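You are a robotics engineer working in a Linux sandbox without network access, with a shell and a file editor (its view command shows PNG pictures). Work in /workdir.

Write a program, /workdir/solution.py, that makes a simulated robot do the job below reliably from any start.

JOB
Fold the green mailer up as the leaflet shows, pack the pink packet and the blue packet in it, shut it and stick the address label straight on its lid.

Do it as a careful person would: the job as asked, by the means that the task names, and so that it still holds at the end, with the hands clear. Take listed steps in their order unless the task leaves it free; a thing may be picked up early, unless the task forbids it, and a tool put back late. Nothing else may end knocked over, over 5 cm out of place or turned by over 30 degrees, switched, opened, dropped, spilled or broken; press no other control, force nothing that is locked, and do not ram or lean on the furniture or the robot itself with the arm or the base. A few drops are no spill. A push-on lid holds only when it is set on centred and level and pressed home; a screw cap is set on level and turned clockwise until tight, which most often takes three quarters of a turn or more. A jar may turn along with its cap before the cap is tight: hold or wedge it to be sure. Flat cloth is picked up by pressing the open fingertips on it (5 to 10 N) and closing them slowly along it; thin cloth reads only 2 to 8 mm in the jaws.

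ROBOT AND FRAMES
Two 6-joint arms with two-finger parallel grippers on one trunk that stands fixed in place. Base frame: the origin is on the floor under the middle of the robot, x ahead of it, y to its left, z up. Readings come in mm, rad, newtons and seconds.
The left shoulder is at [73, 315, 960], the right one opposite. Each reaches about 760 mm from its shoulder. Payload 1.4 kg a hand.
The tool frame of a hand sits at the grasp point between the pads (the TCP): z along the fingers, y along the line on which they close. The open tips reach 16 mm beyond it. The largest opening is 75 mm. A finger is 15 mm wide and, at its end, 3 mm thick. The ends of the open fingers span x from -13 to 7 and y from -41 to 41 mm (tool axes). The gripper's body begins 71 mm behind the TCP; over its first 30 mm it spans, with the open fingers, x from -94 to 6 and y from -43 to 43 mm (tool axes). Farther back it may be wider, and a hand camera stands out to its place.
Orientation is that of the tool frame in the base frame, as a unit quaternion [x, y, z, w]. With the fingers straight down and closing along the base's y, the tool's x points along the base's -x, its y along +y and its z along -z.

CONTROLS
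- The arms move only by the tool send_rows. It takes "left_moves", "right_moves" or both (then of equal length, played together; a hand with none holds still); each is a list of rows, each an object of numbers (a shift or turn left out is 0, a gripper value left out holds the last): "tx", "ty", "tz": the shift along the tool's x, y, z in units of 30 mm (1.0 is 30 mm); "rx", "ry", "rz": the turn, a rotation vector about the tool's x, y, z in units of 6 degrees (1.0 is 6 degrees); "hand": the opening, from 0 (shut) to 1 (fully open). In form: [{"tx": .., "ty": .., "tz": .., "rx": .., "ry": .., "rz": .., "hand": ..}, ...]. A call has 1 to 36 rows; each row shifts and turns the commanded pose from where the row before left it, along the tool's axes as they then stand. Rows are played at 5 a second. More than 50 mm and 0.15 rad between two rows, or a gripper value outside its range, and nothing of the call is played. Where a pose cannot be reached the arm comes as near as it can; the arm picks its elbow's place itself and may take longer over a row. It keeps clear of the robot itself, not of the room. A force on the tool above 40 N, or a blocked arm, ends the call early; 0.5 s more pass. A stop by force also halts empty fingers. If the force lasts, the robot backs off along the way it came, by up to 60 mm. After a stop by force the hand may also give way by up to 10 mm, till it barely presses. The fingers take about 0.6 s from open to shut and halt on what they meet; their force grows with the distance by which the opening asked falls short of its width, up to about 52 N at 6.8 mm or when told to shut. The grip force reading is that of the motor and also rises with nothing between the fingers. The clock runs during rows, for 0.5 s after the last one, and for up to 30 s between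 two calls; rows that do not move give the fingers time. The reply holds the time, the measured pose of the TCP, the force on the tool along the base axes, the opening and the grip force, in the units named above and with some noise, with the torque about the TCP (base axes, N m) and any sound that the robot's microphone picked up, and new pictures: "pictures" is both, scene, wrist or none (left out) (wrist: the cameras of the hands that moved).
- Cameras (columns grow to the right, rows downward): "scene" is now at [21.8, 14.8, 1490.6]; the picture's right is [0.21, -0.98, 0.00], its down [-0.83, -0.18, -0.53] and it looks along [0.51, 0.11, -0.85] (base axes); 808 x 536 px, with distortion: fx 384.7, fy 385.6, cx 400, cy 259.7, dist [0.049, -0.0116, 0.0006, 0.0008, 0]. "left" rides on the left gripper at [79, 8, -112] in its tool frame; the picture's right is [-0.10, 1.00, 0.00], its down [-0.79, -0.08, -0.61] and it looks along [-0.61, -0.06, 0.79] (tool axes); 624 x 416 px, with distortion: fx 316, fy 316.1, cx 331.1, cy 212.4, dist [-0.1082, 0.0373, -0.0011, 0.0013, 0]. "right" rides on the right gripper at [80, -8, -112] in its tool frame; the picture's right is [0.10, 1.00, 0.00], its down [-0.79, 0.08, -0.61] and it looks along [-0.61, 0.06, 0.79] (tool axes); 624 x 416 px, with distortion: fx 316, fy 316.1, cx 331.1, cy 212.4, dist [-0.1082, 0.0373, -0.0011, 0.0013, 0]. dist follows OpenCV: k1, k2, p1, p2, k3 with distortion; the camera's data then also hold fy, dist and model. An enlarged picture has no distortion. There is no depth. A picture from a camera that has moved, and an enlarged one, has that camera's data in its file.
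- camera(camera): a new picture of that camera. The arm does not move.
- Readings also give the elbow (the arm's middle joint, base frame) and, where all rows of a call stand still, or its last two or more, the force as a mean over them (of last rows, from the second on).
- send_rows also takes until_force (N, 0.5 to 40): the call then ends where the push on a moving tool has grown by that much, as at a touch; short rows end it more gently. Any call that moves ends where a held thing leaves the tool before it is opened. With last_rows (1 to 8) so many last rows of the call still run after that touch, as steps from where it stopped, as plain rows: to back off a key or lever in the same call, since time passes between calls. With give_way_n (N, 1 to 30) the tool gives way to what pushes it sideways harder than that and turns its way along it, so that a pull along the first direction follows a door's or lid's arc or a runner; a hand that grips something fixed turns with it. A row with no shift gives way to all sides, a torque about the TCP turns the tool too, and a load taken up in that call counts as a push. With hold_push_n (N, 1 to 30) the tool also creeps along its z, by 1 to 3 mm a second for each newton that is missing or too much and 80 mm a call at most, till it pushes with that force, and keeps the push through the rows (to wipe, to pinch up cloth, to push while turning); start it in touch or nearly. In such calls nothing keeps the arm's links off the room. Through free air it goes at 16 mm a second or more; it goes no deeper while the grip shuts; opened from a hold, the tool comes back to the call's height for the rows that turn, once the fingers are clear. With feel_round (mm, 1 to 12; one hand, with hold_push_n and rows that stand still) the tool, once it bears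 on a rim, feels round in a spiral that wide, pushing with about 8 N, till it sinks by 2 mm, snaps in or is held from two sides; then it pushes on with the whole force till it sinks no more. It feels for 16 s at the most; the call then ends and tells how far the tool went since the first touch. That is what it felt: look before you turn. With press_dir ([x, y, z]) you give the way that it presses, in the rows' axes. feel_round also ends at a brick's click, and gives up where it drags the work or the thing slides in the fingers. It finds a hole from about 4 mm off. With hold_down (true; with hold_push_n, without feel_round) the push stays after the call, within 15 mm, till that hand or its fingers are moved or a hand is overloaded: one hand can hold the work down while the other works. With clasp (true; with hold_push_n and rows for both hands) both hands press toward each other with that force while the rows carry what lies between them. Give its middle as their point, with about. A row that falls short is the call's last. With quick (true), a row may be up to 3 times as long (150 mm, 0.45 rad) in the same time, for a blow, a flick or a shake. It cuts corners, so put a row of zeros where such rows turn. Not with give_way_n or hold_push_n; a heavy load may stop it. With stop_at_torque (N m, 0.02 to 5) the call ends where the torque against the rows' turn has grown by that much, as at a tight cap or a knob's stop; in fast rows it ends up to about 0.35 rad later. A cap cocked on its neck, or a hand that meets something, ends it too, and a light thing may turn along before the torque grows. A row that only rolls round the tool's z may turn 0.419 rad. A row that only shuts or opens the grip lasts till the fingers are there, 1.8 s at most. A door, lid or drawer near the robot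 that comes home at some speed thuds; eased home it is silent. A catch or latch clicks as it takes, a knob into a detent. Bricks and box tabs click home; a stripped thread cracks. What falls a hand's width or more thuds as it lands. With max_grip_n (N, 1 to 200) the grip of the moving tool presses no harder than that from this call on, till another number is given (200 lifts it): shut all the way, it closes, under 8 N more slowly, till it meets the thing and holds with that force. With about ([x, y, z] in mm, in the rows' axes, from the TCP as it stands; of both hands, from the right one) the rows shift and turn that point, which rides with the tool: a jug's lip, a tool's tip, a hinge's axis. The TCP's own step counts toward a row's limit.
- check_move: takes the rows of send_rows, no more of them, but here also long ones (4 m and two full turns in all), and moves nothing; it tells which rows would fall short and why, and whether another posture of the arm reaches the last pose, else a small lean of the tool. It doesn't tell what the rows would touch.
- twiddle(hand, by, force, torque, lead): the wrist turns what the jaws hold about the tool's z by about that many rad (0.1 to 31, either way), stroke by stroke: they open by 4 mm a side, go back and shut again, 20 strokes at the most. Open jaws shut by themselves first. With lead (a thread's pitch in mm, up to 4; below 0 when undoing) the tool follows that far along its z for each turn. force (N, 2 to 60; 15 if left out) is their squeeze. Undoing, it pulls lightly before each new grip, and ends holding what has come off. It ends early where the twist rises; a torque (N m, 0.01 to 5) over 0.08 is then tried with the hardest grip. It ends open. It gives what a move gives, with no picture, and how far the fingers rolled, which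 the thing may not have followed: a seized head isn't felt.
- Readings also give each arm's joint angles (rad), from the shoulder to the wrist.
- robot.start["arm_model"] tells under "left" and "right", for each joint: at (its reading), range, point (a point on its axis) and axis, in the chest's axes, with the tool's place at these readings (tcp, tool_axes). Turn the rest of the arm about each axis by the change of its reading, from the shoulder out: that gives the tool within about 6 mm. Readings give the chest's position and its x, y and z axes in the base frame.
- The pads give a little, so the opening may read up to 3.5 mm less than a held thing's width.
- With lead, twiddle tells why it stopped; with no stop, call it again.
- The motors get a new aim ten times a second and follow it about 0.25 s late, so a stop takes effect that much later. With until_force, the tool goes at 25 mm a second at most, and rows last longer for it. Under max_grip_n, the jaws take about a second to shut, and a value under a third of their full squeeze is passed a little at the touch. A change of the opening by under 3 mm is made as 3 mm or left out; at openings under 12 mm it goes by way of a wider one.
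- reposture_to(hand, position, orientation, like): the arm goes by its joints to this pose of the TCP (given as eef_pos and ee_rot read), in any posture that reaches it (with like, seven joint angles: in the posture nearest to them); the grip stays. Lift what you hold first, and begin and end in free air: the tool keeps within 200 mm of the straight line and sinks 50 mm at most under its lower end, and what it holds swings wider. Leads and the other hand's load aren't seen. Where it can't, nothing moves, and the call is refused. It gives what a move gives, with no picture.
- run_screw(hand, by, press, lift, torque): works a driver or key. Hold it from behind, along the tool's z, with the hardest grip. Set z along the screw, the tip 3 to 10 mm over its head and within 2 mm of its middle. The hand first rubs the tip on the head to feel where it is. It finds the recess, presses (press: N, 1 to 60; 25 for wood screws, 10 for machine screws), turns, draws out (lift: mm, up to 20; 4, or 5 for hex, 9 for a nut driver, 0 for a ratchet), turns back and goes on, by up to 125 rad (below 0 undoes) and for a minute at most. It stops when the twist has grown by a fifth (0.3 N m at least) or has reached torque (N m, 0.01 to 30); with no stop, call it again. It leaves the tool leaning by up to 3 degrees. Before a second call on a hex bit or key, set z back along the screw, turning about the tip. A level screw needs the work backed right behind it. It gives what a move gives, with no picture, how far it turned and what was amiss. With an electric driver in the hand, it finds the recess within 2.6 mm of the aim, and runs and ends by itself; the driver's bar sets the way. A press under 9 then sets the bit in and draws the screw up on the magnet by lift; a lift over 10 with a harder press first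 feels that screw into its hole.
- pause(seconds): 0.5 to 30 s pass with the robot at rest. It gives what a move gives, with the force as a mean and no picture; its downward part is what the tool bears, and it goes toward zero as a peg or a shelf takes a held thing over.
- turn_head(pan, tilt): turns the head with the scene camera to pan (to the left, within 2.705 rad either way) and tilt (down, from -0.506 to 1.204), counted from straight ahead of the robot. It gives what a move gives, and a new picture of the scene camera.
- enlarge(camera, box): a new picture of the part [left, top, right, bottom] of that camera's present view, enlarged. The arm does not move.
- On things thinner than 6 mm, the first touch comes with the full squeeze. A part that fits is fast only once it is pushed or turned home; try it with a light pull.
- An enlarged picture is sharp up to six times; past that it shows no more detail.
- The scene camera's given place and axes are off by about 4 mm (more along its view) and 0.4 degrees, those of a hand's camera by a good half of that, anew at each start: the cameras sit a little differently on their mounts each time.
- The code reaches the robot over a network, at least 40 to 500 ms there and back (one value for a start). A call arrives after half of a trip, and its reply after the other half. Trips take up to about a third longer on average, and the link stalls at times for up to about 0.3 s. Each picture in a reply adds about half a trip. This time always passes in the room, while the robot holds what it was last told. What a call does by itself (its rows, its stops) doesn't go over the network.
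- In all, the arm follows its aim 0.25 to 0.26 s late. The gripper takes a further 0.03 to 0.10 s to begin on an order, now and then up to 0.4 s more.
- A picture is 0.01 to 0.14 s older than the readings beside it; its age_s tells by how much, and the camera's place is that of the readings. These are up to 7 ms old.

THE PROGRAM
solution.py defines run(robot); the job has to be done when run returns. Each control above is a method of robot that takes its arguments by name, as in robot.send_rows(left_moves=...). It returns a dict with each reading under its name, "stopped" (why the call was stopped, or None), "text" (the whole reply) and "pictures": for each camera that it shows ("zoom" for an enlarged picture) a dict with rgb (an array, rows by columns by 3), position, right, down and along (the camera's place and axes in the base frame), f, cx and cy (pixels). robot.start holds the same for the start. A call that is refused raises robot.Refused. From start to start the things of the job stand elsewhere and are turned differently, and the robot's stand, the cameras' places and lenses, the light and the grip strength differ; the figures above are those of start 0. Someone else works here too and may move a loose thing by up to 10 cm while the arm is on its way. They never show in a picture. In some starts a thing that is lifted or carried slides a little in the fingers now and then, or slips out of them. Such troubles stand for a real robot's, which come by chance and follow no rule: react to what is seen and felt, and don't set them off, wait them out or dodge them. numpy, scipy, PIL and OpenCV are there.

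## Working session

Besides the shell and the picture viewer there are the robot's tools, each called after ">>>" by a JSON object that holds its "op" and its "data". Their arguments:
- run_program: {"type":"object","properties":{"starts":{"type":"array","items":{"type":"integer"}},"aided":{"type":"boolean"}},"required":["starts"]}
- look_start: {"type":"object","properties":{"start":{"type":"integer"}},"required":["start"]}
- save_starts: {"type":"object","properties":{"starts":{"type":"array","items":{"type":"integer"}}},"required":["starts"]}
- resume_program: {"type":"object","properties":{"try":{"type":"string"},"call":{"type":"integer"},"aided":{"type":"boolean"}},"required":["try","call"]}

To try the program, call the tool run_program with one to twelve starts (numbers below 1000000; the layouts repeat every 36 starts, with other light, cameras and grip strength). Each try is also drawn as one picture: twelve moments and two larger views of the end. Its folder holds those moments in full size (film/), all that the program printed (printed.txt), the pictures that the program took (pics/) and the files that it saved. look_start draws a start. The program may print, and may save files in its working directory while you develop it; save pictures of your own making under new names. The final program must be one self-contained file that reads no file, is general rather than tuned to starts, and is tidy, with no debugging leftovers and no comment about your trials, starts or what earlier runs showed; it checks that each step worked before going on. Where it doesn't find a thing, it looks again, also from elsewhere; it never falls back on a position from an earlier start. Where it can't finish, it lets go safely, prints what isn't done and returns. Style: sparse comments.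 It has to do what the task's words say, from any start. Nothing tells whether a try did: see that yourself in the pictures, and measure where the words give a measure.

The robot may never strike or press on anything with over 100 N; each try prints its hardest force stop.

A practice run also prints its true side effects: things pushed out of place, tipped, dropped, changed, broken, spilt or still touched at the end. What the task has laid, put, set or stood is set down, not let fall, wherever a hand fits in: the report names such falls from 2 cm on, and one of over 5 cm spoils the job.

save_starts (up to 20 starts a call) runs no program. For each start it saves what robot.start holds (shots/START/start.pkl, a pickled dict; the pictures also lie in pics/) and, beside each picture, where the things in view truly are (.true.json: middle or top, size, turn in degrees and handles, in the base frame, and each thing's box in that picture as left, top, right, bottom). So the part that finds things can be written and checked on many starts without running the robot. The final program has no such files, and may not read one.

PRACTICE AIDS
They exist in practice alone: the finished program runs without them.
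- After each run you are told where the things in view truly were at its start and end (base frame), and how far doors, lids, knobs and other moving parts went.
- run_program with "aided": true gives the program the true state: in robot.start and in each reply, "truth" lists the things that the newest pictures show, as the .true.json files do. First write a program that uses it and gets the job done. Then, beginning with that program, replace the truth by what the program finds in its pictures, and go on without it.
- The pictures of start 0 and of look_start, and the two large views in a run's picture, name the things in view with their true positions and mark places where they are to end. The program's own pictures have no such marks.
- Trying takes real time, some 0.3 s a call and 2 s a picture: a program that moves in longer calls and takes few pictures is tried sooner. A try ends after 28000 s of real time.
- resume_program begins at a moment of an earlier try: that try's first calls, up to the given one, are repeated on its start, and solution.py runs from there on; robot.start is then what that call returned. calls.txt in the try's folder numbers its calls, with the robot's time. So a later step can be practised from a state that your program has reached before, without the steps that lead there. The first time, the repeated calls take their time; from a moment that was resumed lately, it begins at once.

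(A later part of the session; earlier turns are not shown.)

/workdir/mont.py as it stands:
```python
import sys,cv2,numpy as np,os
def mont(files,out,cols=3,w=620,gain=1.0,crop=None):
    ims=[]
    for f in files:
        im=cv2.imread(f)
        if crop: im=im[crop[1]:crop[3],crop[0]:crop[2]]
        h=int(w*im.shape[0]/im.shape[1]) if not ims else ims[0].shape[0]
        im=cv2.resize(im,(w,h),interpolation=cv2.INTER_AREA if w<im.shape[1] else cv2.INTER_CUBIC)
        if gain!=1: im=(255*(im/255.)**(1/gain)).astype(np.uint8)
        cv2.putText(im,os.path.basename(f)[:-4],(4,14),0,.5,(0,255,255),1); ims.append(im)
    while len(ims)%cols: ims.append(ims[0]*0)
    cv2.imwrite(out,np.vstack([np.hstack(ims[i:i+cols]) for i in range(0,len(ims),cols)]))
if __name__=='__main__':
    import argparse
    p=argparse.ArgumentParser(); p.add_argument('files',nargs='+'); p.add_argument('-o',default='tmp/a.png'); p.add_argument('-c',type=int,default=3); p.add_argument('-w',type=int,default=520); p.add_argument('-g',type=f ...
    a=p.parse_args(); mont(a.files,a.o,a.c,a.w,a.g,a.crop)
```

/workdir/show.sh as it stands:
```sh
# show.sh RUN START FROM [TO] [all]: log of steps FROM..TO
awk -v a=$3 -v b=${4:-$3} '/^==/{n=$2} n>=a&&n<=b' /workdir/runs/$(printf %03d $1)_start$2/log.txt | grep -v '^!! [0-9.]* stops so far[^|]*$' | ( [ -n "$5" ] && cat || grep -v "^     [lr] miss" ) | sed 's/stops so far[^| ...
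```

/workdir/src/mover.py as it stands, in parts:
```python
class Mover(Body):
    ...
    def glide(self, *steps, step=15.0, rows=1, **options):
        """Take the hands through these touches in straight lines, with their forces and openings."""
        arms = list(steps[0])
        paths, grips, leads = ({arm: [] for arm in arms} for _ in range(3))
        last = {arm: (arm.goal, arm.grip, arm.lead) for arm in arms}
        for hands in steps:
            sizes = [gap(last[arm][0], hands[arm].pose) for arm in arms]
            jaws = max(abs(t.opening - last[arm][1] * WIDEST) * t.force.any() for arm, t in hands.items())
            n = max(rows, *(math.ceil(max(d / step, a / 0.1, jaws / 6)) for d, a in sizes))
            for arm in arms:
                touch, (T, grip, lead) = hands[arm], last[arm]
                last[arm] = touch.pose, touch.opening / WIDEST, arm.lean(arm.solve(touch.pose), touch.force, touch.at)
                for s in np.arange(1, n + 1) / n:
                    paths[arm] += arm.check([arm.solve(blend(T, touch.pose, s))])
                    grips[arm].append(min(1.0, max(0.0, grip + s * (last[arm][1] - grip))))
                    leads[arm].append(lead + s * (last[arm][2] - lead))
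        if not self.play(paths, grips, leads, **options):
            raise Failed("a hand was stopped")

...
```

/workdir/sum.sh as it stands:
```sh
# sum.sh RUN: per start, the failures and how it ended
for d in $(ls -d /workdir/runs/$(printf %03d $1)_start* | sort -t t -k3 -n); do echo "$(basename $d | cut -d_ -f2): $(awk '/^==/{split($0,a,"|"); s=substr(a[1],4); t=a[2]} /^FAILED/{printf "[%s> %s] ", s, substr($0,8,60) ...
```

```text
truly, parts that move: green mailer left outer wall turns from 90 (shut) to 0 (open) degrees: -0 at the start, -0.3 to 3.8 on the way, 0 at the end; green mailer left wall top turns from 90 (shut) to 0 (open) degrees: -0 at the start, -0.1 to 0.2 on the way, -0.1 at the end; green mailer left front ear turns from 90 (shut) to 0 (open) degrees: -0 at the start, -71.5 to 143.2 on the way, 84.3 at the end; green mailer left inner wall turns from 90 (shut) to 0 (open) degrees: -0 at the start, -0 to -0 on the way, 0 at the end; green mailer left back ear turns from 90 (shut) to 0 (open) degrees: -0 at the start, -78.3 to 144.7 on the way, 85.4 at the end; green mailer front wall turns from 90 (shut) to 0 (open) degrees: -0 at the start, -0 to 158.9 on the way, 87.3 at the end; green mailer tuck flap turns from 90 (shut) to 0 (open) degrees: 0 at the start, 0 to 0.1 on the way, 0 at the end; green mailer back wall turns from 90 (shut) to 0 (open) degrees: -0.1 at the start, -0.1 to 162.4 on the way, 83.2 at the end

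start 6: the program ran to its end; ended at 1409 s after 714 calls; force stops 0; side effects: none; picture: runs/080_start6/film.png
truly, at the start (base frame, mm): green mailer middle [439.0, 66.0, 742.0], turned -87.0 degrees; pink packet middle [293.0, 384.0, 749.0], turned 34.0 degrees; green mailer inside top [443.0, 66.0, 743.0], turned -87.0 degrees; blue packet middle [441.0, 268.0, 752.0], turned -117.0 degrees; address label middle [540.0, -277.0, 815.0], turned -57.0 degrees; green mailer right front ear middle [356.0, -49.0, 742.0], turned to -0.0 degrees (shut 90.0, open 0.0); green mailer front wall middle [349.0, 62.0, 742.0], turned to -0.0 degrees (shut 90.0, open 0.0); green mailer right outer wall middle [445.0, -54.0, 742.0], turned to 0.0 degrees (shut 90.0, open 0.0); green mailer right wall top middle [447.0, -89.0, 742.0], turned to -0.0 degrees (shut 90.0, open 0.0); green mailer right inner wall middle [448.0, -123.0, 742.0], turned to 0.0 degrees (shut 90.0, open 0.0); green mailer left front ear middle [345.0, 173.0, 742.0], turned to -0.0 degrees (shut 90.0, open 0.0); green mailer left outer wall middle [434.0, 186.0, 742.0], turned to 0.1 degrees (shut 90.0, open 0.0); green mailer left wall top middle [432.0, 221.0, 742.0], turned to -0.1 degrees (shut 90.0, open 0.0); green mailer left inner wall middle [431.0, 255.0, 742.0], turned to -0.1 degrees (shut 90.0, open 0.0); green mailer right back ear middle [534.0, -41.0, 741.0], turned to 0.0 degrees (shut 90.0, open 0.0); green mailer back wall middle [530.0, 70.0, 741.0], turned to 0.0 degrees (shut 90.0, open 0.0)
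truly, at the end (base frame, mm): green mailer middle [393.0, -66.0, 741.0], turned -83.0 degrees; pink packet middle [402.0, -96.0, 752.0], turned 5.0 degrees; blue packet middle [398.0, -46.0, 752.0], turned -175.0 degrees; address label middle [540.0, -277.0, 815.0], turned -57.0 degrees; teal swab middle [426.0, -437.0, 755.0], turned 2.0 degrees; teal swab middle [427.0, -462.0, 755.0], turned 2.0 degrees; oil stained swab middle [427.0, -487.0, 755.0], turned 2.0 degrees; teal swab middle [428.0, -512.0, 755.0], turned 2.0 degrees; teal swab middle [429.0, -537.0, 755.0], turned 2.0 degrees; swab rest middle [428.0, -512.0, 747.0], turned -88.0 degrees; teal swab middle [430.0, -562.0, 755.0], turned 2.0 degrees; teal swab middle [431.0, -587.0, 755.0], turned 2.0 degrees; green mailer right wall top middle [403.0, -151.0, 805.0], turned to 88.6 degrees (shut 90.0, open 0.0); green mailer right front ear middle [371.0, -154.0, 772.0], turned to 89.5 degrees (shut 90.0, open 0.0); mailer leaflet middle [618.0, 425.0, 873.0], turned -87.0 degrees; green mailer right outer wall middle [404.0, -154.0, 773.0], turned to 89.6 degrees (shut 90.0, open 0.0)
truly, parts that move: green mailer right front ear turns from 90 (shut) to 0 (open) degrees: -0 at the start, -72.7 to 145.3 on the way, 89.5 at the end; green mailer front wall turns from 90 (shut) to 0 (open) degrees: -0 at the start, -0 to 159.3 on the way, 89.3 at the end; green mailer right outer wall turns from 90 (shut) to 0 (open) degrees: 0 at the start, 0 to 90.4 on the way, 89.6 at the end; green mailer right wall top turns from 90 (shut) to 0 (open) degrees: -0 at the start, -0 to 90.2 on the way, 88.6 at the end; green mailer right inner wall turns from 90 (shut) to 0 (open) degrees: 0 at the start, 0 to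 108 on the way, 90.7 at the end; green mailer left front ear turns from 90 (shut) to 0 (open) degrees: -0 at the start, -72.7 to 144.1 on the way, 89.5 at the end; green mailer left outer wall turns from 90 (shut) to 0 (open) degrees: 0.1 at the start, -0 to 90.4 on the way, 89.6 at the end; green mailer left wall top turns from 90 (shut) to 0 (open) degrees: -0.1 at the start, -0.1 to 98.9 on the way, 85.2 at the end

start 7: the program ran to its end; ended at 1281 s after 576 calls; force stops 0; side effects: none; picture: runs/080_start7/film.png
truly, at the start (base frame, mm): green mailer middle [484.0, -113.0, 742.0], turned -120.0 degrees; pink packet middle [351.0, 186.0, 749.0], turned 98.0 degrees; green mailer inside top [488.0, -115.0, 743.0], turned -120.0 degrees; blue packet middle [498.0, 286.0, 749.0], turned -90.0 degrees; address label middle [427.0, -411.0, 815.0], turned -98.0 degrees; green mailer left front ear middle [463.0, 28.0, 742.0], turned to -0.0 degrees (shut 90.0, open 0.0); green mailer front wall middle [406.0, -68.0, 742.0], turned to -0.0 degrees (shut 90.0, open 0.0); green mailer right front ear middle [351.0, -164.0, 742.0], turned to -0.0 degrees (shut 90.0, open 0.0); green mailer right wall top middle [406.0, -247.0, 742.0], turned to -0.0 degrees (shut 90.0, open 0.0); green mailer right inner wall middle [389.0, -276.0, 742.0], turned to -0.0 degrees (shut 90.0, open 0.0); green mailer right outer wall middle [424.0, -217.0, 742.0], turned to -0.0 degrees (shut 90.0, open 0.0); green mailer left outer wall middle [545.0, -9.0, 742.0], turned to -0.0 degrees (shut 90.0, open 0.0); green mailer left wall top middle [562.0, 21.0, 742.0], turned to -0.0 degrees (shut 90.0, open 0.0); green mailer left inner wall middle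 [580.0, 50.0, 742.0], turned to -0.0 degrees (shut 90.0, open 0.0); green mailer right back ear middle [506.0, -254.0, 742.0], turned to -0.0 degrees (shut 90.0, open 0.0); label feeder middle [464.0, -416.0, 777.0], turned -98.0 degrees
truly, at the end (base frame, mm): green mailer middle [329.0, -132.0, 741.0], turned -77.0 degrees; green mailer inside top [333.0, -131.0, 743.0], turned -77.0 degrees; blue packet middle [498.0, 286.0, 749.0], turned -90.0 degrees; address label middle [427.0, -411.0, 815.0], turned -98.0 degrees; green mailer right lid wing middle [441.0, -208.0, 853.0], turned to 1.1 degrees (shut 90.0, open 0.0); green mailer right wall top middle [348.0, -215.0, 804.0], turned to 91.7 degrees (shut 90.0, open 0.0); green mailer right front ear middle [316.0, -222.0, 772.0], turned to 89.5 degrees (shut 90.0, open 0.0); label feeder middle [464.0, -416.0, 777.0], turned -98.0 degrees; green mailer right outer wall middle [349.0, -218.0, 773.0], turned to 89.6 degrees (shut 90.0, open 0.0); green mailer right inner wall middle [347.0, -211.0, 773.0], turned to 87.6 degrees (shut 90.0, open 0.0); green mailer tuck flap middle [464.0, -100.0, 924.0], turned to 0.0 degrees (shut 90.0, open 0.0); green mailer lid middle [419.0, -111.0, 852.0], turned to -32.1 degrees (shut 90.0, open 0.0); green mailer front wall middle [271.0, -145.0, 773.0], turned to 88.7 degrees (shut 90.0, open 0.0); green mailer back wall middle [387.0, -118.0, 773.0], turned to 88.6 degrees (shut 90.0, open 0.0)
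truly, parts that move: green mailer left front ear turns from 90 (shut) to 0 (open) degrees: -0 at the start, -70.8 to 143.4 on the way, 84.5 at the end; green mailer front wall turns from 90 (shut) to 0 (open) degrees: -0 at the start, -0 to 158.7 on the way, 88.7 at the end; green mailer right front ear turns from 90 (shut) to 0 (open) degrees: -0 at the start, -70.8 to 146.6 on the way, 89.5 at the end; green mailer right wall top turns from 90 (shut) to 0 (open) degrees: -0 at the start, -0.1 to 93.1 on the way, 91.7 at the end; green mailer right inner wall turns from 90 (shut) to 0 (open) degrees: -0 at the start, -0 to 108.3 on the way, 87.6 at the end; green mailer right outer wall turns from 90 (shut) to 0 (open) degrees: -0 at the start, -0 to 90.4 on the way, 89.6 at the end; green mailer left outer wall turns from 90 (shut) to 0 (open) degrees: -0 at the start, -0 to 90.4 on the way, 39.8 at the end; green mailer left wall top turns from 90 (shut) to 0 (open) degrees: -0 at the start, -0.1 to 104.8 on the way, 60.5 at the end

start 8: the program ran to its end; ended at 1653 s after 902 calls; force stops 1, the hardest at 45 N; side effects: none; picture: runs/080_start8/film.png
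truly, at the start (base frame, mm): green mailer middle [350.0, -8.0, 741.0], turned -91.0 degrees; pink packet middle [356.0, 340.0, 749.0], turned 138.0 degrees; green mailer inside top [354.0, -8.0, 743.0], turned -91.0 degrees; blue packet middle [517.0, 209.0, 749.0], turned -39.0 degrees; address label middle [591.0, -331.0, 815.0], turned -93.0 degrees; green mailer left inner wall middle [352.0, 181.0, 741.0], turned to 0.0 degrees (shut 90.0, open 0.0); green mailer left wall top middle [351.0, 147.0, 741.0], turned to 0.0 degrees (shut 90.0, open 0.0); green mailer left front ear middle [262.0, 104.0, 741.0], turned to -0.0 degrees (shut 90.0, open 0.0); green mailer left outer wall middle [351.0, 112.0, 741.0], turned to -0.0 degrees (shut 90.0, open 0.0); green mailer right front ear middle [260.0, -119.0, 741.0], turned to -0.0 degrees (shut 90.0, open 0.0); green mailer front wall middle [260.0, -7.0, 741.0], turned to 0.0 degrees (shut 90.0, open 0.0); green mailer right outer wall middle [349.0, -128.0, 741.0], turned to -0.0 degrees (shut 90.0, open 0.0); green mailer left back ear middle [440.0, 102.0, 741.0], turned to 0.0 degrees (shut 90.0, open 0.0); green mailer right wall top middle [348.0, -163.0, 741.0], turned to 0.0 degrees (shut 90.0, open 0.0); green mailer right inner wall middle [348.0, -197.0, 741.0], turned to 0.0 degrees (shut 90.0, open 0.0); green mailer right back ear middle [438.0, -120.0, 741.0], turned to 0.0 degrees (shut 90.0, open 0.0)
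truly, at the end (base frame, mm): green mailer middle [385.0, -180.0, 741.0], turned -88.0 degrees; address label middle [405.0, -230.0, 808.0], turned -125.0 degrees; green mailer right wall top middle [388.0, -266.0, 804.0], turned to 91.5 degrees (shut 90.0, open 0.0); green mailer right outer wall middle [388.0, -269.0, 773.0], turned to 89.6 degrees (shut 90.0, open 0.0); green mailer right inner wall middle [388.0, -262.0, 773.0], turned to 87.8 degrees (shut 90.0, open 0.0); green mailer lid middle [386.0, -180.0, 803.0], turned to 91.3 degrees (shut 90.0, open 0.0); green mailer front wall middle [326.0, -183.0, 773.0], turned to 89.3 degrees (shut 90.0, open 0.0); green mailer tuck flap middle [329.0, -182.0, 773.0], turned to 88.3 degrees (shut 90.0, open 0.0); teal swab middle [513.0, -537.0, 755.0], turned 5.0 degrees; teal swab middle [515.0, -562.0, 755.0], turned 5.0 degrees; green mailer back wall middle [443.0, -178.0, 773.0], turned to 90.6 degrees (shut 90.0, open 0.0); oil stained swab middle [517.0, -587.0, 755.0], turned 5.0 degrees; teal swab middle [519.0, -612.0, 755.0], turned 5.0 degrees; green mailer left lid wing middle [383.0, -119.0, 785.0], turned to 132.6 degrees (shut 90.0, open 0.0); green mailer left wall top middle [382.0, -95.0, 805.0], turned to 86.6 degrees (shut 90.0, open 0.0); swab rest middle [519.0, -612.0, 747.0], turned -85.0 degrees
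truly, parts that move: green mailer left inner wall turns from 90 (shut) to 0 (open) degrees: 0 at the start, 0 to 100.1 on the way, 92.7 at the end; green mailer left wall top turns from 90 (shut) to 0 (open) degrees: 0 at the start, 0 to 98.2 on the way, 86.6 at the end; green mailer left front ear turns from 90 (shut) to 0 (open) degrees: -0 at the start, -68.8 to 141.7 on the way, 89.5 at the end; green mailer left outer wall turns from 90 (shut) to 0 (open) degrees: -0 at the start, -0.3 to 90.4 on the way, 89.6 at the end; green mailer right front ear turns from 90 (shut) to 0 (open) degrees: -0 at the start, -68.8 to 143.1 on the way, 89.5 at the end; green mailer front wall turns from 90 (shut) to 0 (open) degrees: 0 at the start, 0 to 158.1 on the way, 89.3 at the end; green mailer right outer wall turns from 90 (shut) to 0 (open) degrees: -0 at the start, -0 to 90.4 on the way, 89.6 at the end; green mailer left back ear turns from 90 (shut) to 0 (open) degrees: 0 at the start, -72.5 to 149.3 on the way, 89.5 at the end

start 9: the program ran to its end; ended at 981 s after 475 calls; force stops 4, the hardest at 59 N; side effects: order box left inner is still touched; picture: runs/080_start9/film.png
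truly, at the start (base frame, mm): green mailer middle [321.0, -78.0, 741.0], turned -73.0 degrees; pink packet middle [318.0, 300.0, 749.0], turned -88.0 degrees; green mailer inside top [325.0, -77.0, 743.0], turned -73.0 degrees; blue packet middle [428.0, 393.0, 749.0], turned -37.0 degrees; address label middle [453.0, -270.0, 815.0], turned -115.0 degrees; green mailer front wall middle [235.0, -104.0, 741.0], turned to 0.0 degrees (shut 90.0, open 0.0); green mailer right outer wall middle [356.0, -193.0, 741.0], turned to -0.0 degrees (shut 90.0, open 0.0); green mailer back wall middle [408.0, -51.0, 741.0], turned to -0.0 degrees (shut 90.0, open 0.0); green mailer left inner wall middle [266.0, 103.0, 741.0], turned to 0.0 degrees (shut 90.0, open 0.0); green mailer right front ear middle [268.0, -210.0, 741.0], turned to -0.0 degrees (shut 90.0, open 0.0); green mailer left back ear middle [374.0, 55.0, 741.0], turned to 0.0 degrees (shut 90.0, open 0.0); green mailer left outer wall middle [286.0, 37.0, 741.0], turned to -0.0 degrees (shut 90.0, open 0.0); green mailer right wall top middle [366.0, -226.0, 741.0], turned to 0.0 degrees (shut 90.0, open 0.0); green mailer right back ear middle [439.0, -158.0, 741.0], turned to 0.0 degrees (shut 90.0, open 0.0); green mailer left wall top middle [276.0, 70.0, 741.0], turned to 0.0 degrees (shut 90.0, open 0.0); green mailer left front ear middle [203.0, 2.0, 741.0], turned to -0.0 degrees (shut 90.0, open 0.0)
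truly, at the end (base frame, mm): green mailer middle [315.0, -45.0, 802.0], turned -46.0 degrees; pink packet middle [318.0, 300.0, 749.0], turned -88.0 degrees; green mailer inside top [317.0, -42.0, 799.0], turned -46.0 degrees; blue packet middle [428.0, 393.0, 749.0], turned -37.0 degrees; address label middle [453.0, -269.0, 815.0], turned -116.0 degrees; teal swab middle [339.0, -533.0, 755.0], turned -6.0 degrees; teal swab middle [337.0, -558.0, 755.0], turned -6.0 degrees; swab rest middle [331.0, -608.0, 747.0], turned -96.0 degrees; label feeder middle [487.0, -285.0, 777.0], turned -116.0 degrees; green mailer right front ear middle [388.0, -97.0, 840.0], turned to 89.5 degrees (shut 90.0, open 0.0); green mailer left inner wall middle [189.0, 95.0, 820.0], turned to 1.6 degrees (shut 90.0, open 0.0); green mailer left lid wing middle [344.0, 127.0, 768.0], turned to -0.9 degrees (shut 90.0, open 0.0); green mailer front wall middle [323.0, -45.0, 871.0], turned to 85.4 degrees (shut 90.0, open 0.0); green mailer left front ear middle [254.0, 36.0, 864.0], turned to 38.9 degrees (shut 90.0, open 0.0); green mailer right outer wall middle [398.0, -88.0, 807.0], turned to 89.8 degrees (shut 90.0, open 0.0); green mailer left wall top middle [210.0, 68.0, 816.0], turned to 1.8 degrees (shut 90.0, open 0.0)
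truly, parts that move: green mailer front wall turns from 90 (shut) to 0 (open) degrees: 0 at the start, 0 to 157.9 on the way, 85.4 at the end; green mailer right outer wall turns from 90 (shut) to 0 (open) degrees: -0 at the start, -0 to 90.4 on the way, 89.8 at the end; green mailer back wall turns from 90 (shut) to 0 (open) degrees: -0 at the start, -0 to 161.4 on the way, 85.9 at the end; green mailer left inner wall turns from 90 (shut) to 0 (open) degrees: 0 at the start, 0 to 1.6 on the way, 1.6 at the end; green mailer right front ear turns from 90 (shut) to 0 (open) degrees: -0 at the start, -68.3 to 139.4 on the way, 89.5 at the end; green mailer left back ear turns from 90 (shut) to 0 (open) degrees: 0 at the start, -75 to 143.7 on the way, 84 at the end; green mailer left outer wall turns from 90 (shut) to 0 (open) degrees: -0 at the start, -0 to 2.5 on the way, 2.5 at the end; green mailer right wall top turns from 90 (shut) to 0 (open) degrees: 0 at the start, 0 to 90.6 on the way, 69.6 at the end

start 10: the program ran to its end; ended at 1055 s after 455 calls; force stops 5, the hardest at 49 N; side effects: none; picture: runs/080_start10/film.png
truly, at the start (base frame, mm): green mailer middle [396.0, -167.0, 742.0], turned 30.0 degrees; pink packet middle [372.0, 278.0, 749.0], turned -53.0 degrees; green mailer inside top [394.0, -164.0, 743.0], turned 30.0 degrees; blue packet middle [493.0, 213.0, 749.0], turned -2.0 degrees; address label middle [415.0, -412.0, 815.0], turned -71.0 degrees; green mailer tuck flap middle [265.0, 62.0, 741.0], turned to 0.0 degrees (shut 90.0, open 0.0); green mailer right lid wing middle [394.0, 39.0, 742.0], turned to -0.0 degrees (shut 90.0, open 0.0); green mailer lid middle [307.0, -12.0, 742.0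], turned to -0.0 degrees (shut 90.0, open 0.0); green mailer left outer wall middle [292.0, -227.0, 742.0], turned to -0.0 degrees (shut 90.0, open 0.0); green mailer left wall top middle [262.0, -244.0, 742.0], turned to -0.0 degrees (shut 90.0, open 0.0); green mailer left front ear middle [344.0, -300.0, 742.0], turned to -0.0 degrees (shut 90.0, open 0.0); green mailer left back ear middle [256.0, -145.0, 742.0], turned to -0.0 degrees (shut 90.0, open 0.0); green mailer left inner wall middle [232.0, -261.0, 742.0], turned to -0.0 degrees (shut 90.0, open 0.0); green mailer front wall middle [441.0, -246.0, 742.0], turned to -0.0 degrees (shut 90.0, open 0.0); green mailer back wall middle [351.0, -89.0, 742.0], turned to -0.0 degrees (shut 90.0, open 0.0); green mailer right back ear middle [448.0, -35.0, 742.0], turned to -0.0 degrees (shut 90.0, open 0.0)
truly, at the end (base frame, mm): green mailer middle [372.0, -16.0, 741.0], turned -91.0 degrees; pink packet middle [372.0, 278.0, 749.0], turned -53.0 degrees; green mailer inside top [376.0, -16.0, 743.0], turned -91.0 degrees; blue packet middle [493.0, 213.0, 749.0], turned -2.0 degrees; address label middle [415.0, -409.0, 815.0], turned -73.0 degrees; label feeder middle [451.0, -398.0, 777.0], turned -73.0 degrees; teal swab middle [424.0, -524.0, 755.0], turned -3.0 degrees; teal swab middle [423.0, -549.0, 755.0], turned -3.0 degrees; oil stained swab middle [421.0, -573.0, 755.0], turned -3.0 degrees; green mailer right inner wall middle [369.0, -200.0, 774.0], turned to 1.1 degrees (shut 90.0, open 0.0); teal swab middle [420.0, -598.0, 755.0], turned -3.0 degrees; swab rest middle [420.0, -598.0, 747.0], turned -93.0 degrees; teal swab middle [418.0, -623.0, 755.0], turned -3.0 degrees; green mailer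 right wall top middle [369.0, -168.0, 762.0], turned to 1.0 degrees (shut 90.0, open 0.0); teal swab middle [417.0, -648.0, 755.0], turned -3.0 degrees; teal swab middle [415.0, -673.0, 755.0], turned -3.0 degrees
truly, parts that move: green mailer tuck flap turns from 90 (shut) to 0 (open) degrees: 0 at the start, 0 to 0 on the way, 0 at the end; green mailer right lid wing turns from 90 (shut) to 0 (open) degrees: -0 at the start, -0 to 0.2 on the way, 0.2 at the end; green mailer lid turns from 90 (shut) to 0 (open) degrees: -0 at the start, -49.1 to 1.8 on the way, -33.7 at the end; green mailer left outer wall turns from 90 (shut) to 0 (open) degrees: -0 at the start, -0.5 to 2.8 on the way, 0.2 at the end; green mailer left wall top turns from 90 (shut) to 0 (open) degrees: -0 at the start, -0.2 to -0 on the way, 0 at the end; green mailer left front ear turns from 90 (shut) to 0 (open) degrees: -0 at the start, -67.1 to 141.1 on the way, 83 at the end; green mailer left back ear turns from 90 (shut) to 0 (open) degrees: -0 at the start, -77.3 to 145.7 on the way, 86 at the end; green mailer left inner wall turns from 90 (shut) to 0 (open) degrees: -0 at the start, -0 to 0.2 on the way, 0.2 at the end

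start 11: the program ran to its end; ended at 298 s after 128 calls; force stops 0; side effects: none; picture: runs/080_start11/film.png
truly, at the start (base frame, mm): green mailer middle [291.0, -127.0, 741.0], turned -124.0 degrees; pink packet middle [425.0, 162.0, 749.0], turned -113.0 degrees; green mailer inside top [294.0, -129.0, 743.0], turned -124.0 degrees; blue packet middle [298.0, 149.0, 749.0], turned 90.0 degrees; address label middle [215.0, -498.0, 815.0], turned -83.0 degrees; green mailer left front ear middle [279.0, 15.0, 741.0], turned to -0.0 degrees (shut 90.0, open 0.0); green mailer right back ear middle [302.0, -269.0, 741.0], turned to 0.0 degrees (shut 90.0, open 0.0); green mailer right outer wall middle [223.0, -226.0, 741.0], turned to -0.0 degrees (shut 90.0, open 0.0); green mailer right wall top middle [203.0, -255.0, 741.0], turned to 0.0 degrees (shut 90.0, open 0.0); green mailer left outer wall middle [358.0, -28.0, 741.0], turned to -0.0 degrees (shut 90.0, open 0.0); green mailer right lid wing middle [383.0, -311.0, 741.0], turned to 0.0 degrees (shut 90.0, open 0.0); green mailer left wall top middle [378.0, 1.0, 741.0], turned to 0.0 degrees (shut 90.0, open 0.0); green mailer back wall middle [366.0, -178.0, 741.0], turned to -0.0 degrees (shut 90.0, open 0.0); green mailer left inner wall middle [397.0, 29.0, 741.0], turned to 0.0 degrees (shut 90.0, open 0.0); green mailer right inner wall middle [184.0, -284.0, 741.0], turned to 0.0 degrees (shut 90.0, open 0.0); green mailer front wall middle [216.0, -76.0, 741.0], turned to 0.0 degrees (shut 90.0, open 0.0)
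truly, at the end (base frame, mm): green mailer middle [289.0, -128.0, 742.0], turned -124.0 degrees; pink packet middle [425.0, 162.0, 749.0], turned -113.0 degrees; green mailer inside top [292.0, -131.0, 743.0], turned -124.0 degrees; blue packet middle [325.0, 263.0, 749.0], turned 176.0 degrees; address label middle [215.0, -498.0, 815.0], turned -83.0 degrees; label feeder middle [252.0, -493.0, 777.0], turned -83.0 degrees; green mailer right lid wing middle [383.0, -312.0, 742.0], turned to 0.0 degrees (shut 90.0, open 0.0); green mailer right back ear middle [301.0, -270.0, 742.0], turned to 0.0 degrees (shut 90.0, open 0.0); green mailer right inner wall middle [184.0, -285.0, 742.0], turned to -0.0 degrees (shut 90.0, open 0.0); green mailer right wall top middle [203.0, -257.0, 742.0], turned to -0.0 degrees (shut 90.0, open 0.0); green mailer right outer wall middle [222.0, -228.0, 742.0], turned to 0.0 degrees (shut 90.0, open 0.0); green mailer lid middle [438.0, -229.0, 741.0], turned to 0.0 degrees (shut 90.0, open 0.0); green mailer back wall middle [364.0, -179.0, 742.0], turned to -0.0 degrees (shut 90.0, open 0.0); green mailer tuck flap middle [509.0, -276.0, 742.0], turned to -0.0 degrees (shut 90.0, open 0.0); mailer leaflet middle [611.0, 203.0, 873.0], turned -95.0 degrees; swab rest middle [342.0, -703.0, 747.0], turned -94.0 degrees
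truly, parts that move: green mailer left front ear turns from 90 (shut) to 0 (open) degrees: -0 at the start, -0.1 to -0 on the way, 0 at the end; green mailer right back ear turns from 90 (shut) to 0 (open) degrees: 0 at the start, -0.1 to 0 on the way, 0 at the end; green mailer right outer wall turns from 90 (shut) to 0 (open) degrees: -0 at the start, -0 to -0 on the way, 0 at the end; green mailer right wall top turns from 90 (shut) to 0 (open) degrees: 0 at the start, 0 to 0 on the way, -0 at the end; green mailer left outer wall turns from 90 (shut) to 0 (open) degrees: -0 at the start, -0 to -0 on the way, 0 at the end; green mailer right lid wing turns from 90 (shut) to 0 (open) degrees: 0 at the start, 0 to 0 on the way, 0 at the end; green mailer left wall top turns from 90 (shut) to 0 (open) degrees: 0 at the start, 0 to 0 on the way, -0 at the end; green mailer back wall turns from 90 (shut) to 0 (open) degrees: -0 at the start, -0 to -0 on the way, -0 at the end
```

```bash
cd /workdir; sh sum.sh 80 | sed 's/a hand was stopped/stop/g; s/ the / /g; s/ side>/>/g' | cut -c1-520
```

```text
start0: [11 lock right side > tabs of a side wall did not click] [12 lock right side > stop] [13 lock right side > card does not follow hand] [14 lock right side > stop] [15 lock right side > card does not follow hand] GAVE UP five tries to lock right sid @15 lock right side  call 449 t 1019.4 real 1410 cpu 66
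start1: [3 raise front wall > mailer was moved] [12 lock right side > card does not follow hand] [13 lock right side > stop] [14 lock right side > right arm was stopped on its way] [15 lock right side > right arm was stopped on its way] [16 lock right side > right arm was stopped on its way] GAVE UP five tries to lock right sid @16 lock right side  call 452 t 888.5 real 1283 cpu 75
start2: [10 lock right side > tabs of a side wall did not click] [11 lock right side > card does not follow hand] [12 lock right side > right arm was stopped on its way] [13 lock right side > a side wall does not close] [14 lock right side > stop] GAVE UP five tries to lock right sid @14 lock right side  call 495 t 872.2 real 1281 cpu 49
start3: [11 lock right side > stop] [12 lock right side > stop] [13 lock right side > a side wall does not close] [14 lock right side > right arm was stopped on its way] [15 lock right side > tabs of a side wall did not click] GAVE UP five tries to lock right sid @15 lock right side  call 509 t 1111.3 real 1515 cpu 68
start4: [1 lay blank out > pink packet was moved] [11 lock right side > tabs of a side wall did not click] [12 lock right side > stop] [13 lock right side > card does not follow hand] [14 lock right side > stop] [15 lock right side > card does not follow hand] GAVE UP five tries to lock right sid @15 lock right side  call 499 t 933.6 real 1317 cpu 58
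start5: [1 lay blank out > blank does not slide into place] [8 fold right back ear > there is no room to fold an ear] [9 fold right back ear > there is no room to fold an ear] [13 lock right side > right arm was stopped on its way] [14 lock right side > right arm was stopped on its way] [15 lock right side > right arm was stopped on its way] [16 lock right side > right arm was stopped on its way] [17 lock right side > right arm was stopped on its way] GAVE UP five tries to lock right sid @17 lock right side  call 5
start6: [21 stick label on > there is no room to stick label on] [22 stick label on > there is no room to stick label on] [23 stick label on > there is no room to stick label on] [24 stick label on > there is no room to stick label on] [25 stick label on > there is no room to stick label on] GAVE UP five tries to stick label on @25 stick label on  call 710 t 1360.0 real 2123 cpu 119
start7: [12 lock left side > left arm was stopped on its way] [13 lock left side > left arm was stopped on its way] [14 lock left side > tabs of a side wall did not click] [15 lock left side > card does not follow hand] [16 lock left side > card does not follow hand] GAVE UP five tries to lock left side @16 lock left side  call 545 t 1217.4 real 1664 cpu 71
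start8: [8 fold right back ear > right arm was stopped on its way] [24 stick label on > label does not come off feeder] [25 stick label on > label does not come off feeder] [26 stick label on > there is no room to move box] GAVE UP mailer is not to be seen @28 rub label down  call 877 t 1587.2 real 2504 cpu 99
start9: [7 fold right back ear > right arm was stopped on its way] [8 fold right back ear > right arm was stopped on its way] [9 fold right back ear > right arm was stopped on its way] [10 fold right back ear > right arm was stopped on its way] [14 lock right side > stop] GAVE UP mailer is not to be seen @14 lock right side  call 415 t 891.7 real 1293 cpu 118
start10: [10 lock right side > stop] [11 lock right side > stop] [12 lock right side > stop] [13 lock right side > right arm was stopped on its way] [14 lock right side > stop] GAVE UP five tries to lock right sid @14 lock right side  call 440 t 1018.8 real 1390 cpu 69
start11: [1 lay blank out > stop] [2 lay blank out > stop] [3 lay blank out > stop] [4 lay blank out > stop] [5 lay blank out > stop] GAVE UP five tries to lay blank out  @5 lay blank out  call 117 t 269.1 real 313 cpu 10
```

```bash
cd /workdir && F="grep -v ^..look"; sh show.sh 78 0 10 | $F; for s in 0:11 2:10 4:11 10:10 1:12 5:13; do sh show.sh 80 ${s%:*} ${s#*:} | $F | sed 's/L[a-z]*=[-0-9()]* //g; s/lid=[-0-9]* //; s/(the readings.*//'| cut -c1-150; done
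```

```text
== 10 lock the right side | call 308 t 726.1 real 1053 cpu 37
  plan roll a side wall [-6, -20, 20, 36, -1, 90] {}
  glance s058 330 6 [392, 2, 740] -86 true [397, 3, 741] -86 Lbe=86 Lfe=85 Rbe=84 Rfe=83(89) Ro=20 back=82 lid=-30
* s059 up [397, 3, 741] -86 Lbe=86 Lfe=85 Ri=8 Rt=10 back=82 open [0.0, 70.4]
* s060 over [397, 3, 741] -86 Lbe=86 Lfe=85 Ri=21 Rt=66 back=82 open [0.0, 67.8]
* s061 rolled [397, 3, 741] -86 Lbe=86 Lfe=85 Ri=51 back=85 open [0.0, 38.4]
* s062 squeezed [397, 3, 741] -86 Lbe=86 Lfe=85 Ri=108 Rt=72 back=85 open [0.0, 8.5]
!! 788.9 heard: click, click
== 11 lock the right side | call 357 t 845.5 real 1187 cpu 58
  plan roll a side wall [-5, -20, 20, 35, 0, 90] {'right fingers': (3, 0)}
  glance s074 326 7 [387, 110, 740] -88 true [392, 110, 741] -88 Rbe=87(91) Rfe=83 Ro=19 back=78 lid=-29
* s075 up [392, 110, 741] -88 Ri=9 Rt=11 back=78 open [0.0, 69.4]
* s076 over [392, 110, 741] -88 Rbe=97 Ri=20 Rt=75 back=80 open [0.0, 69.6]
* s077 rolled [392, 110, 741] -88 Ri=79 Rt=69 back=81 open [0.0, 38.6]
* s078 squeezed [392, 110, 741] -88 Ri=117 Rt=63 back=82 open [0.0, 8.3]
FAILED the tabs of a side wall did not click
* s079 failed [392, 110, 741] -88 Rfe=85 Ri=67 Ro=50 Rt=43 back=83 open [0.0, 0.0]
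== 10 lock the right side | call 327 t 629.0 real 955 cpu 38
  plan roll a side wall [-6, -20, 20, 36, 0, 91] {}
  glance s067 330 3 [386, -120, 740] -96 true [385, -115, 741] -95 Rbe=82 Rfe=84(89) Ro=19 back=78 lid=-28
* s068 up [385, -115, 741] -95 Ri=9 Rt=10 back=78 open [0.0, 69.6]
* s069 over [385, -115, 741] -95 Rbe=94 Ri=17 Rt=70 back=79 open [0.0, 67.2]
* s070 rolled [385, -115, 741] -95 Ri=82 Rt=64 back=80 open [0.0, 38.4]
* s071 squeezed [386, -115, 741] -96 Ri=121 Rt=59 back=82 open [0.0, 8.2]
FAILED the tabs of a side wall did not click
* s072 failed [386, -115, 741] -96 Rbe=83 Rfe=86 Ri=68 Ro=52 Rt=36 back=82 open [0.0, 0.0]
!! 691.4 left hand out of reach, approached as far as the arm can: row 16 (row 16: joint 4 at its end (1 is at the shoulder); short by 20.0 mm and 0.0
== 11 lock the right side | call 409 t 792.4 real 1121 cpu 52
  plan roll a side wall [-6, -19, 21, 35, 0, 91] {}
  glance s086 323 12 [379, 69, 740] -94 true [383, 69, 741] -94 Rbe=85 Rfe=82 Ro=23 back=81 lid=-33
* s087 up [383, 69, 741] -94 Ri=9 Rt=10 back=81 front=86 open [0.0, 70.2]
* s088 over [383, 69, 741] -94 Rbe=96 Ri=12 Rt=83 back=82 front=86 open [0.0, 67.6]
* s089 rolled [383, 69, 741] -94 Ri=52 back=84 front=86 open [0.0, 38.6]
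* s090 squeezed [384, 68, 741] -94 Ri=111 Rt=69 back=85 front=86 open [0.0, 8.4]
FAILED the tabs of a side wall did not click
* s091 failed [384, 68, 741] -94 Rbe=85 Rfe=83 Ri=60 Ro=50 Rt=53 back=86 front=86 open [0.0, 0.0]
== 10 lock the right side | call 385 t 886.8 real 1240 cpu 56
  plan roll a side wall [-11, -34, 35, 19, -3, 45] {'right fingers': (3, 0)}
  glance s083 323 2 [370, -11, 740] -91 true [370, -10, 741] -91 Rbe=84 Rfe=82(89) back=80 lid=-34
!! 906.9 stopped in row 3 (right hand): the force on the tool passed its limit at 40 N 
FAILED a hand was stopped
* s084 failed [371, -12, 741] -91 Rbe=84 Rfe=82 Ro=18 back=80 open [0.0, 0.0]
== 12 lock the right side | call 370 t 747.2 real 1108 cpu 63
  plan roll a side wall [-16, -9, 22, 31, 7, 95] {'right room': (4, 0), 'hands': (5, 4)}
  glance s073 317 3 [372, -63, 740] -100 true [369, -60, 741] -99 Rbe=81 Rfe=84(90) Ro=22 back=83 lid=-29
!! 765.6 stopped in row 1 (right hand): the force on the tool passed its limit at 43 N 
* s074 up [374, -42, 741] -102 Rbe=81 Rfe=84 Ro=21 back=83 open [0.0, 70.0]
FAILED the card does not follow the hand
* s075 failed [373, -42, 741] -102 Rbe=81 Rfe=81 Ro=13 back=83 open [0.0, 67.0]
== 13 lock the right side | call 518 t 1166.8 real 1601 cpu 121
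  elsewhere roll a side wall -15.0 4.0 [10. 83. -7.]
  plan move the box [1, 1, 1, 0, 0, 0] {}
  glance s117 174 2 [369, 85, 740] -87 true [375, 86, 741] -87 Rbe=84 Rfe=84 Ro=22 back=83 front=91(96) lid=-34(-29)
  plan roll a side wall [-13, -25, 22, 35, -1, 90] {'right fingers': (6, 0)}
  glance s119 330 9 [375, 89, 740] -97 true [380, 90, 741] -98 Rbe=84 Rfe=84 Ro=22 back=83 lid=-34
!! 1213.9 stopped in row 26 (right hand): the force on the tool passed its limit at 55 N 
FAILED the right arm was stopped on its way
* s120 failed [381, 89, 741] -98 Rbe=84 Rfe=84 back=83 open [0.0, 0.0]
```

```bash
cd /workdir && sh show.sh 80 9 7 | grep -v "^..look" | cut -c1-170;  sh show.sh 80 7 12 | grep -v "^..look" | cut -c1-130; sh show.sh 80 11 1 | grep -v "^..look" | cut -c1-190 | tail -5; python3 mont.py runs/080_start10/s084* runs/080_start5/s120* $(ls runs/080_start9/*failed* | head -1) $(ls runs/080_start7/*failed* | head -1) runs/080_start1/s075* $(ls runs/080_start8/*failed* | head -1) -c 3 -w 450
```

```text
== 7 fold the right back ear | call 267 t 543.6 real 833 cpu 53
  elsewhere fold an ear 0.0 0.0 [-0. 11. -8.]
  plan fold an ear [56, -28, -24, 27, 16, 36, -14, 56] {'right fingers': (0, 0), 'right card': (5, 4)}
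  glance s060 338 7 [368, 9, 740] -97 true [363, 7, 741] -97 Lbe=84 Lfe=84(89) Rbe=-42 Rfe=-31 back=84 front=85 lid=-31
!! 571.8 stopped in row 35 (right hand): the force on the tool passed its limit at 52 N (the readings are from after the stop)
FAILED the right arm was stopped on its way
* s061 failed [364, 5, 742] -97 Lbe=84 Lfe=84 Rbe=-42 Rfe=-31 back=83 front=85 lid=-31 open [0.0, 0.0]
== 12 lock the left side | call 419 t 975.5 real 1338 cpu 59
  plan roll a side wall [-11, -16, 1, 43, -3, 90] {}
  glance s084 283 13 [376, 59, 740] -83 true [373, 65, 741] -82 Lbe=80 Lfe=84(89) Lo=25 lid=-30
!! 991.7 the left forearm leant on something, up to 21 N | stopped in row 8 (left hand): the arm was blocked
FAILED the left arm was stopped on its way
* s085 failed [373, 65, 741] -82 Lbe=80 Lfe=84 Lo=25 lid=-30 open [0.0, 0.0]
!! 994.3 the left forearm leant on something, up to 13 N
!! 996.9 the left forearm leant on something, up to 13 N
!! 998.2 the left forearm leant on something, up to 24 N | stopped in row 2 (left hand): the arm was blocked (forearm on something
  plan slide the blank [7, 2, 0, 0, 0, 0, 0, 0] {}
  glance s033 111 20 [289, -128, 740] -124 true [291, -127, 741] -124 
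!! 184.9 right hand out of reach, approached as far as the arm can: row 5 (row 5: the arm would meet the robot's body; short by 13.0 mm and 0.035 rad)
FAILED a hand was stopped
* s034 failed [291, -127, 741] -124  open [0.0, 0.0]
```

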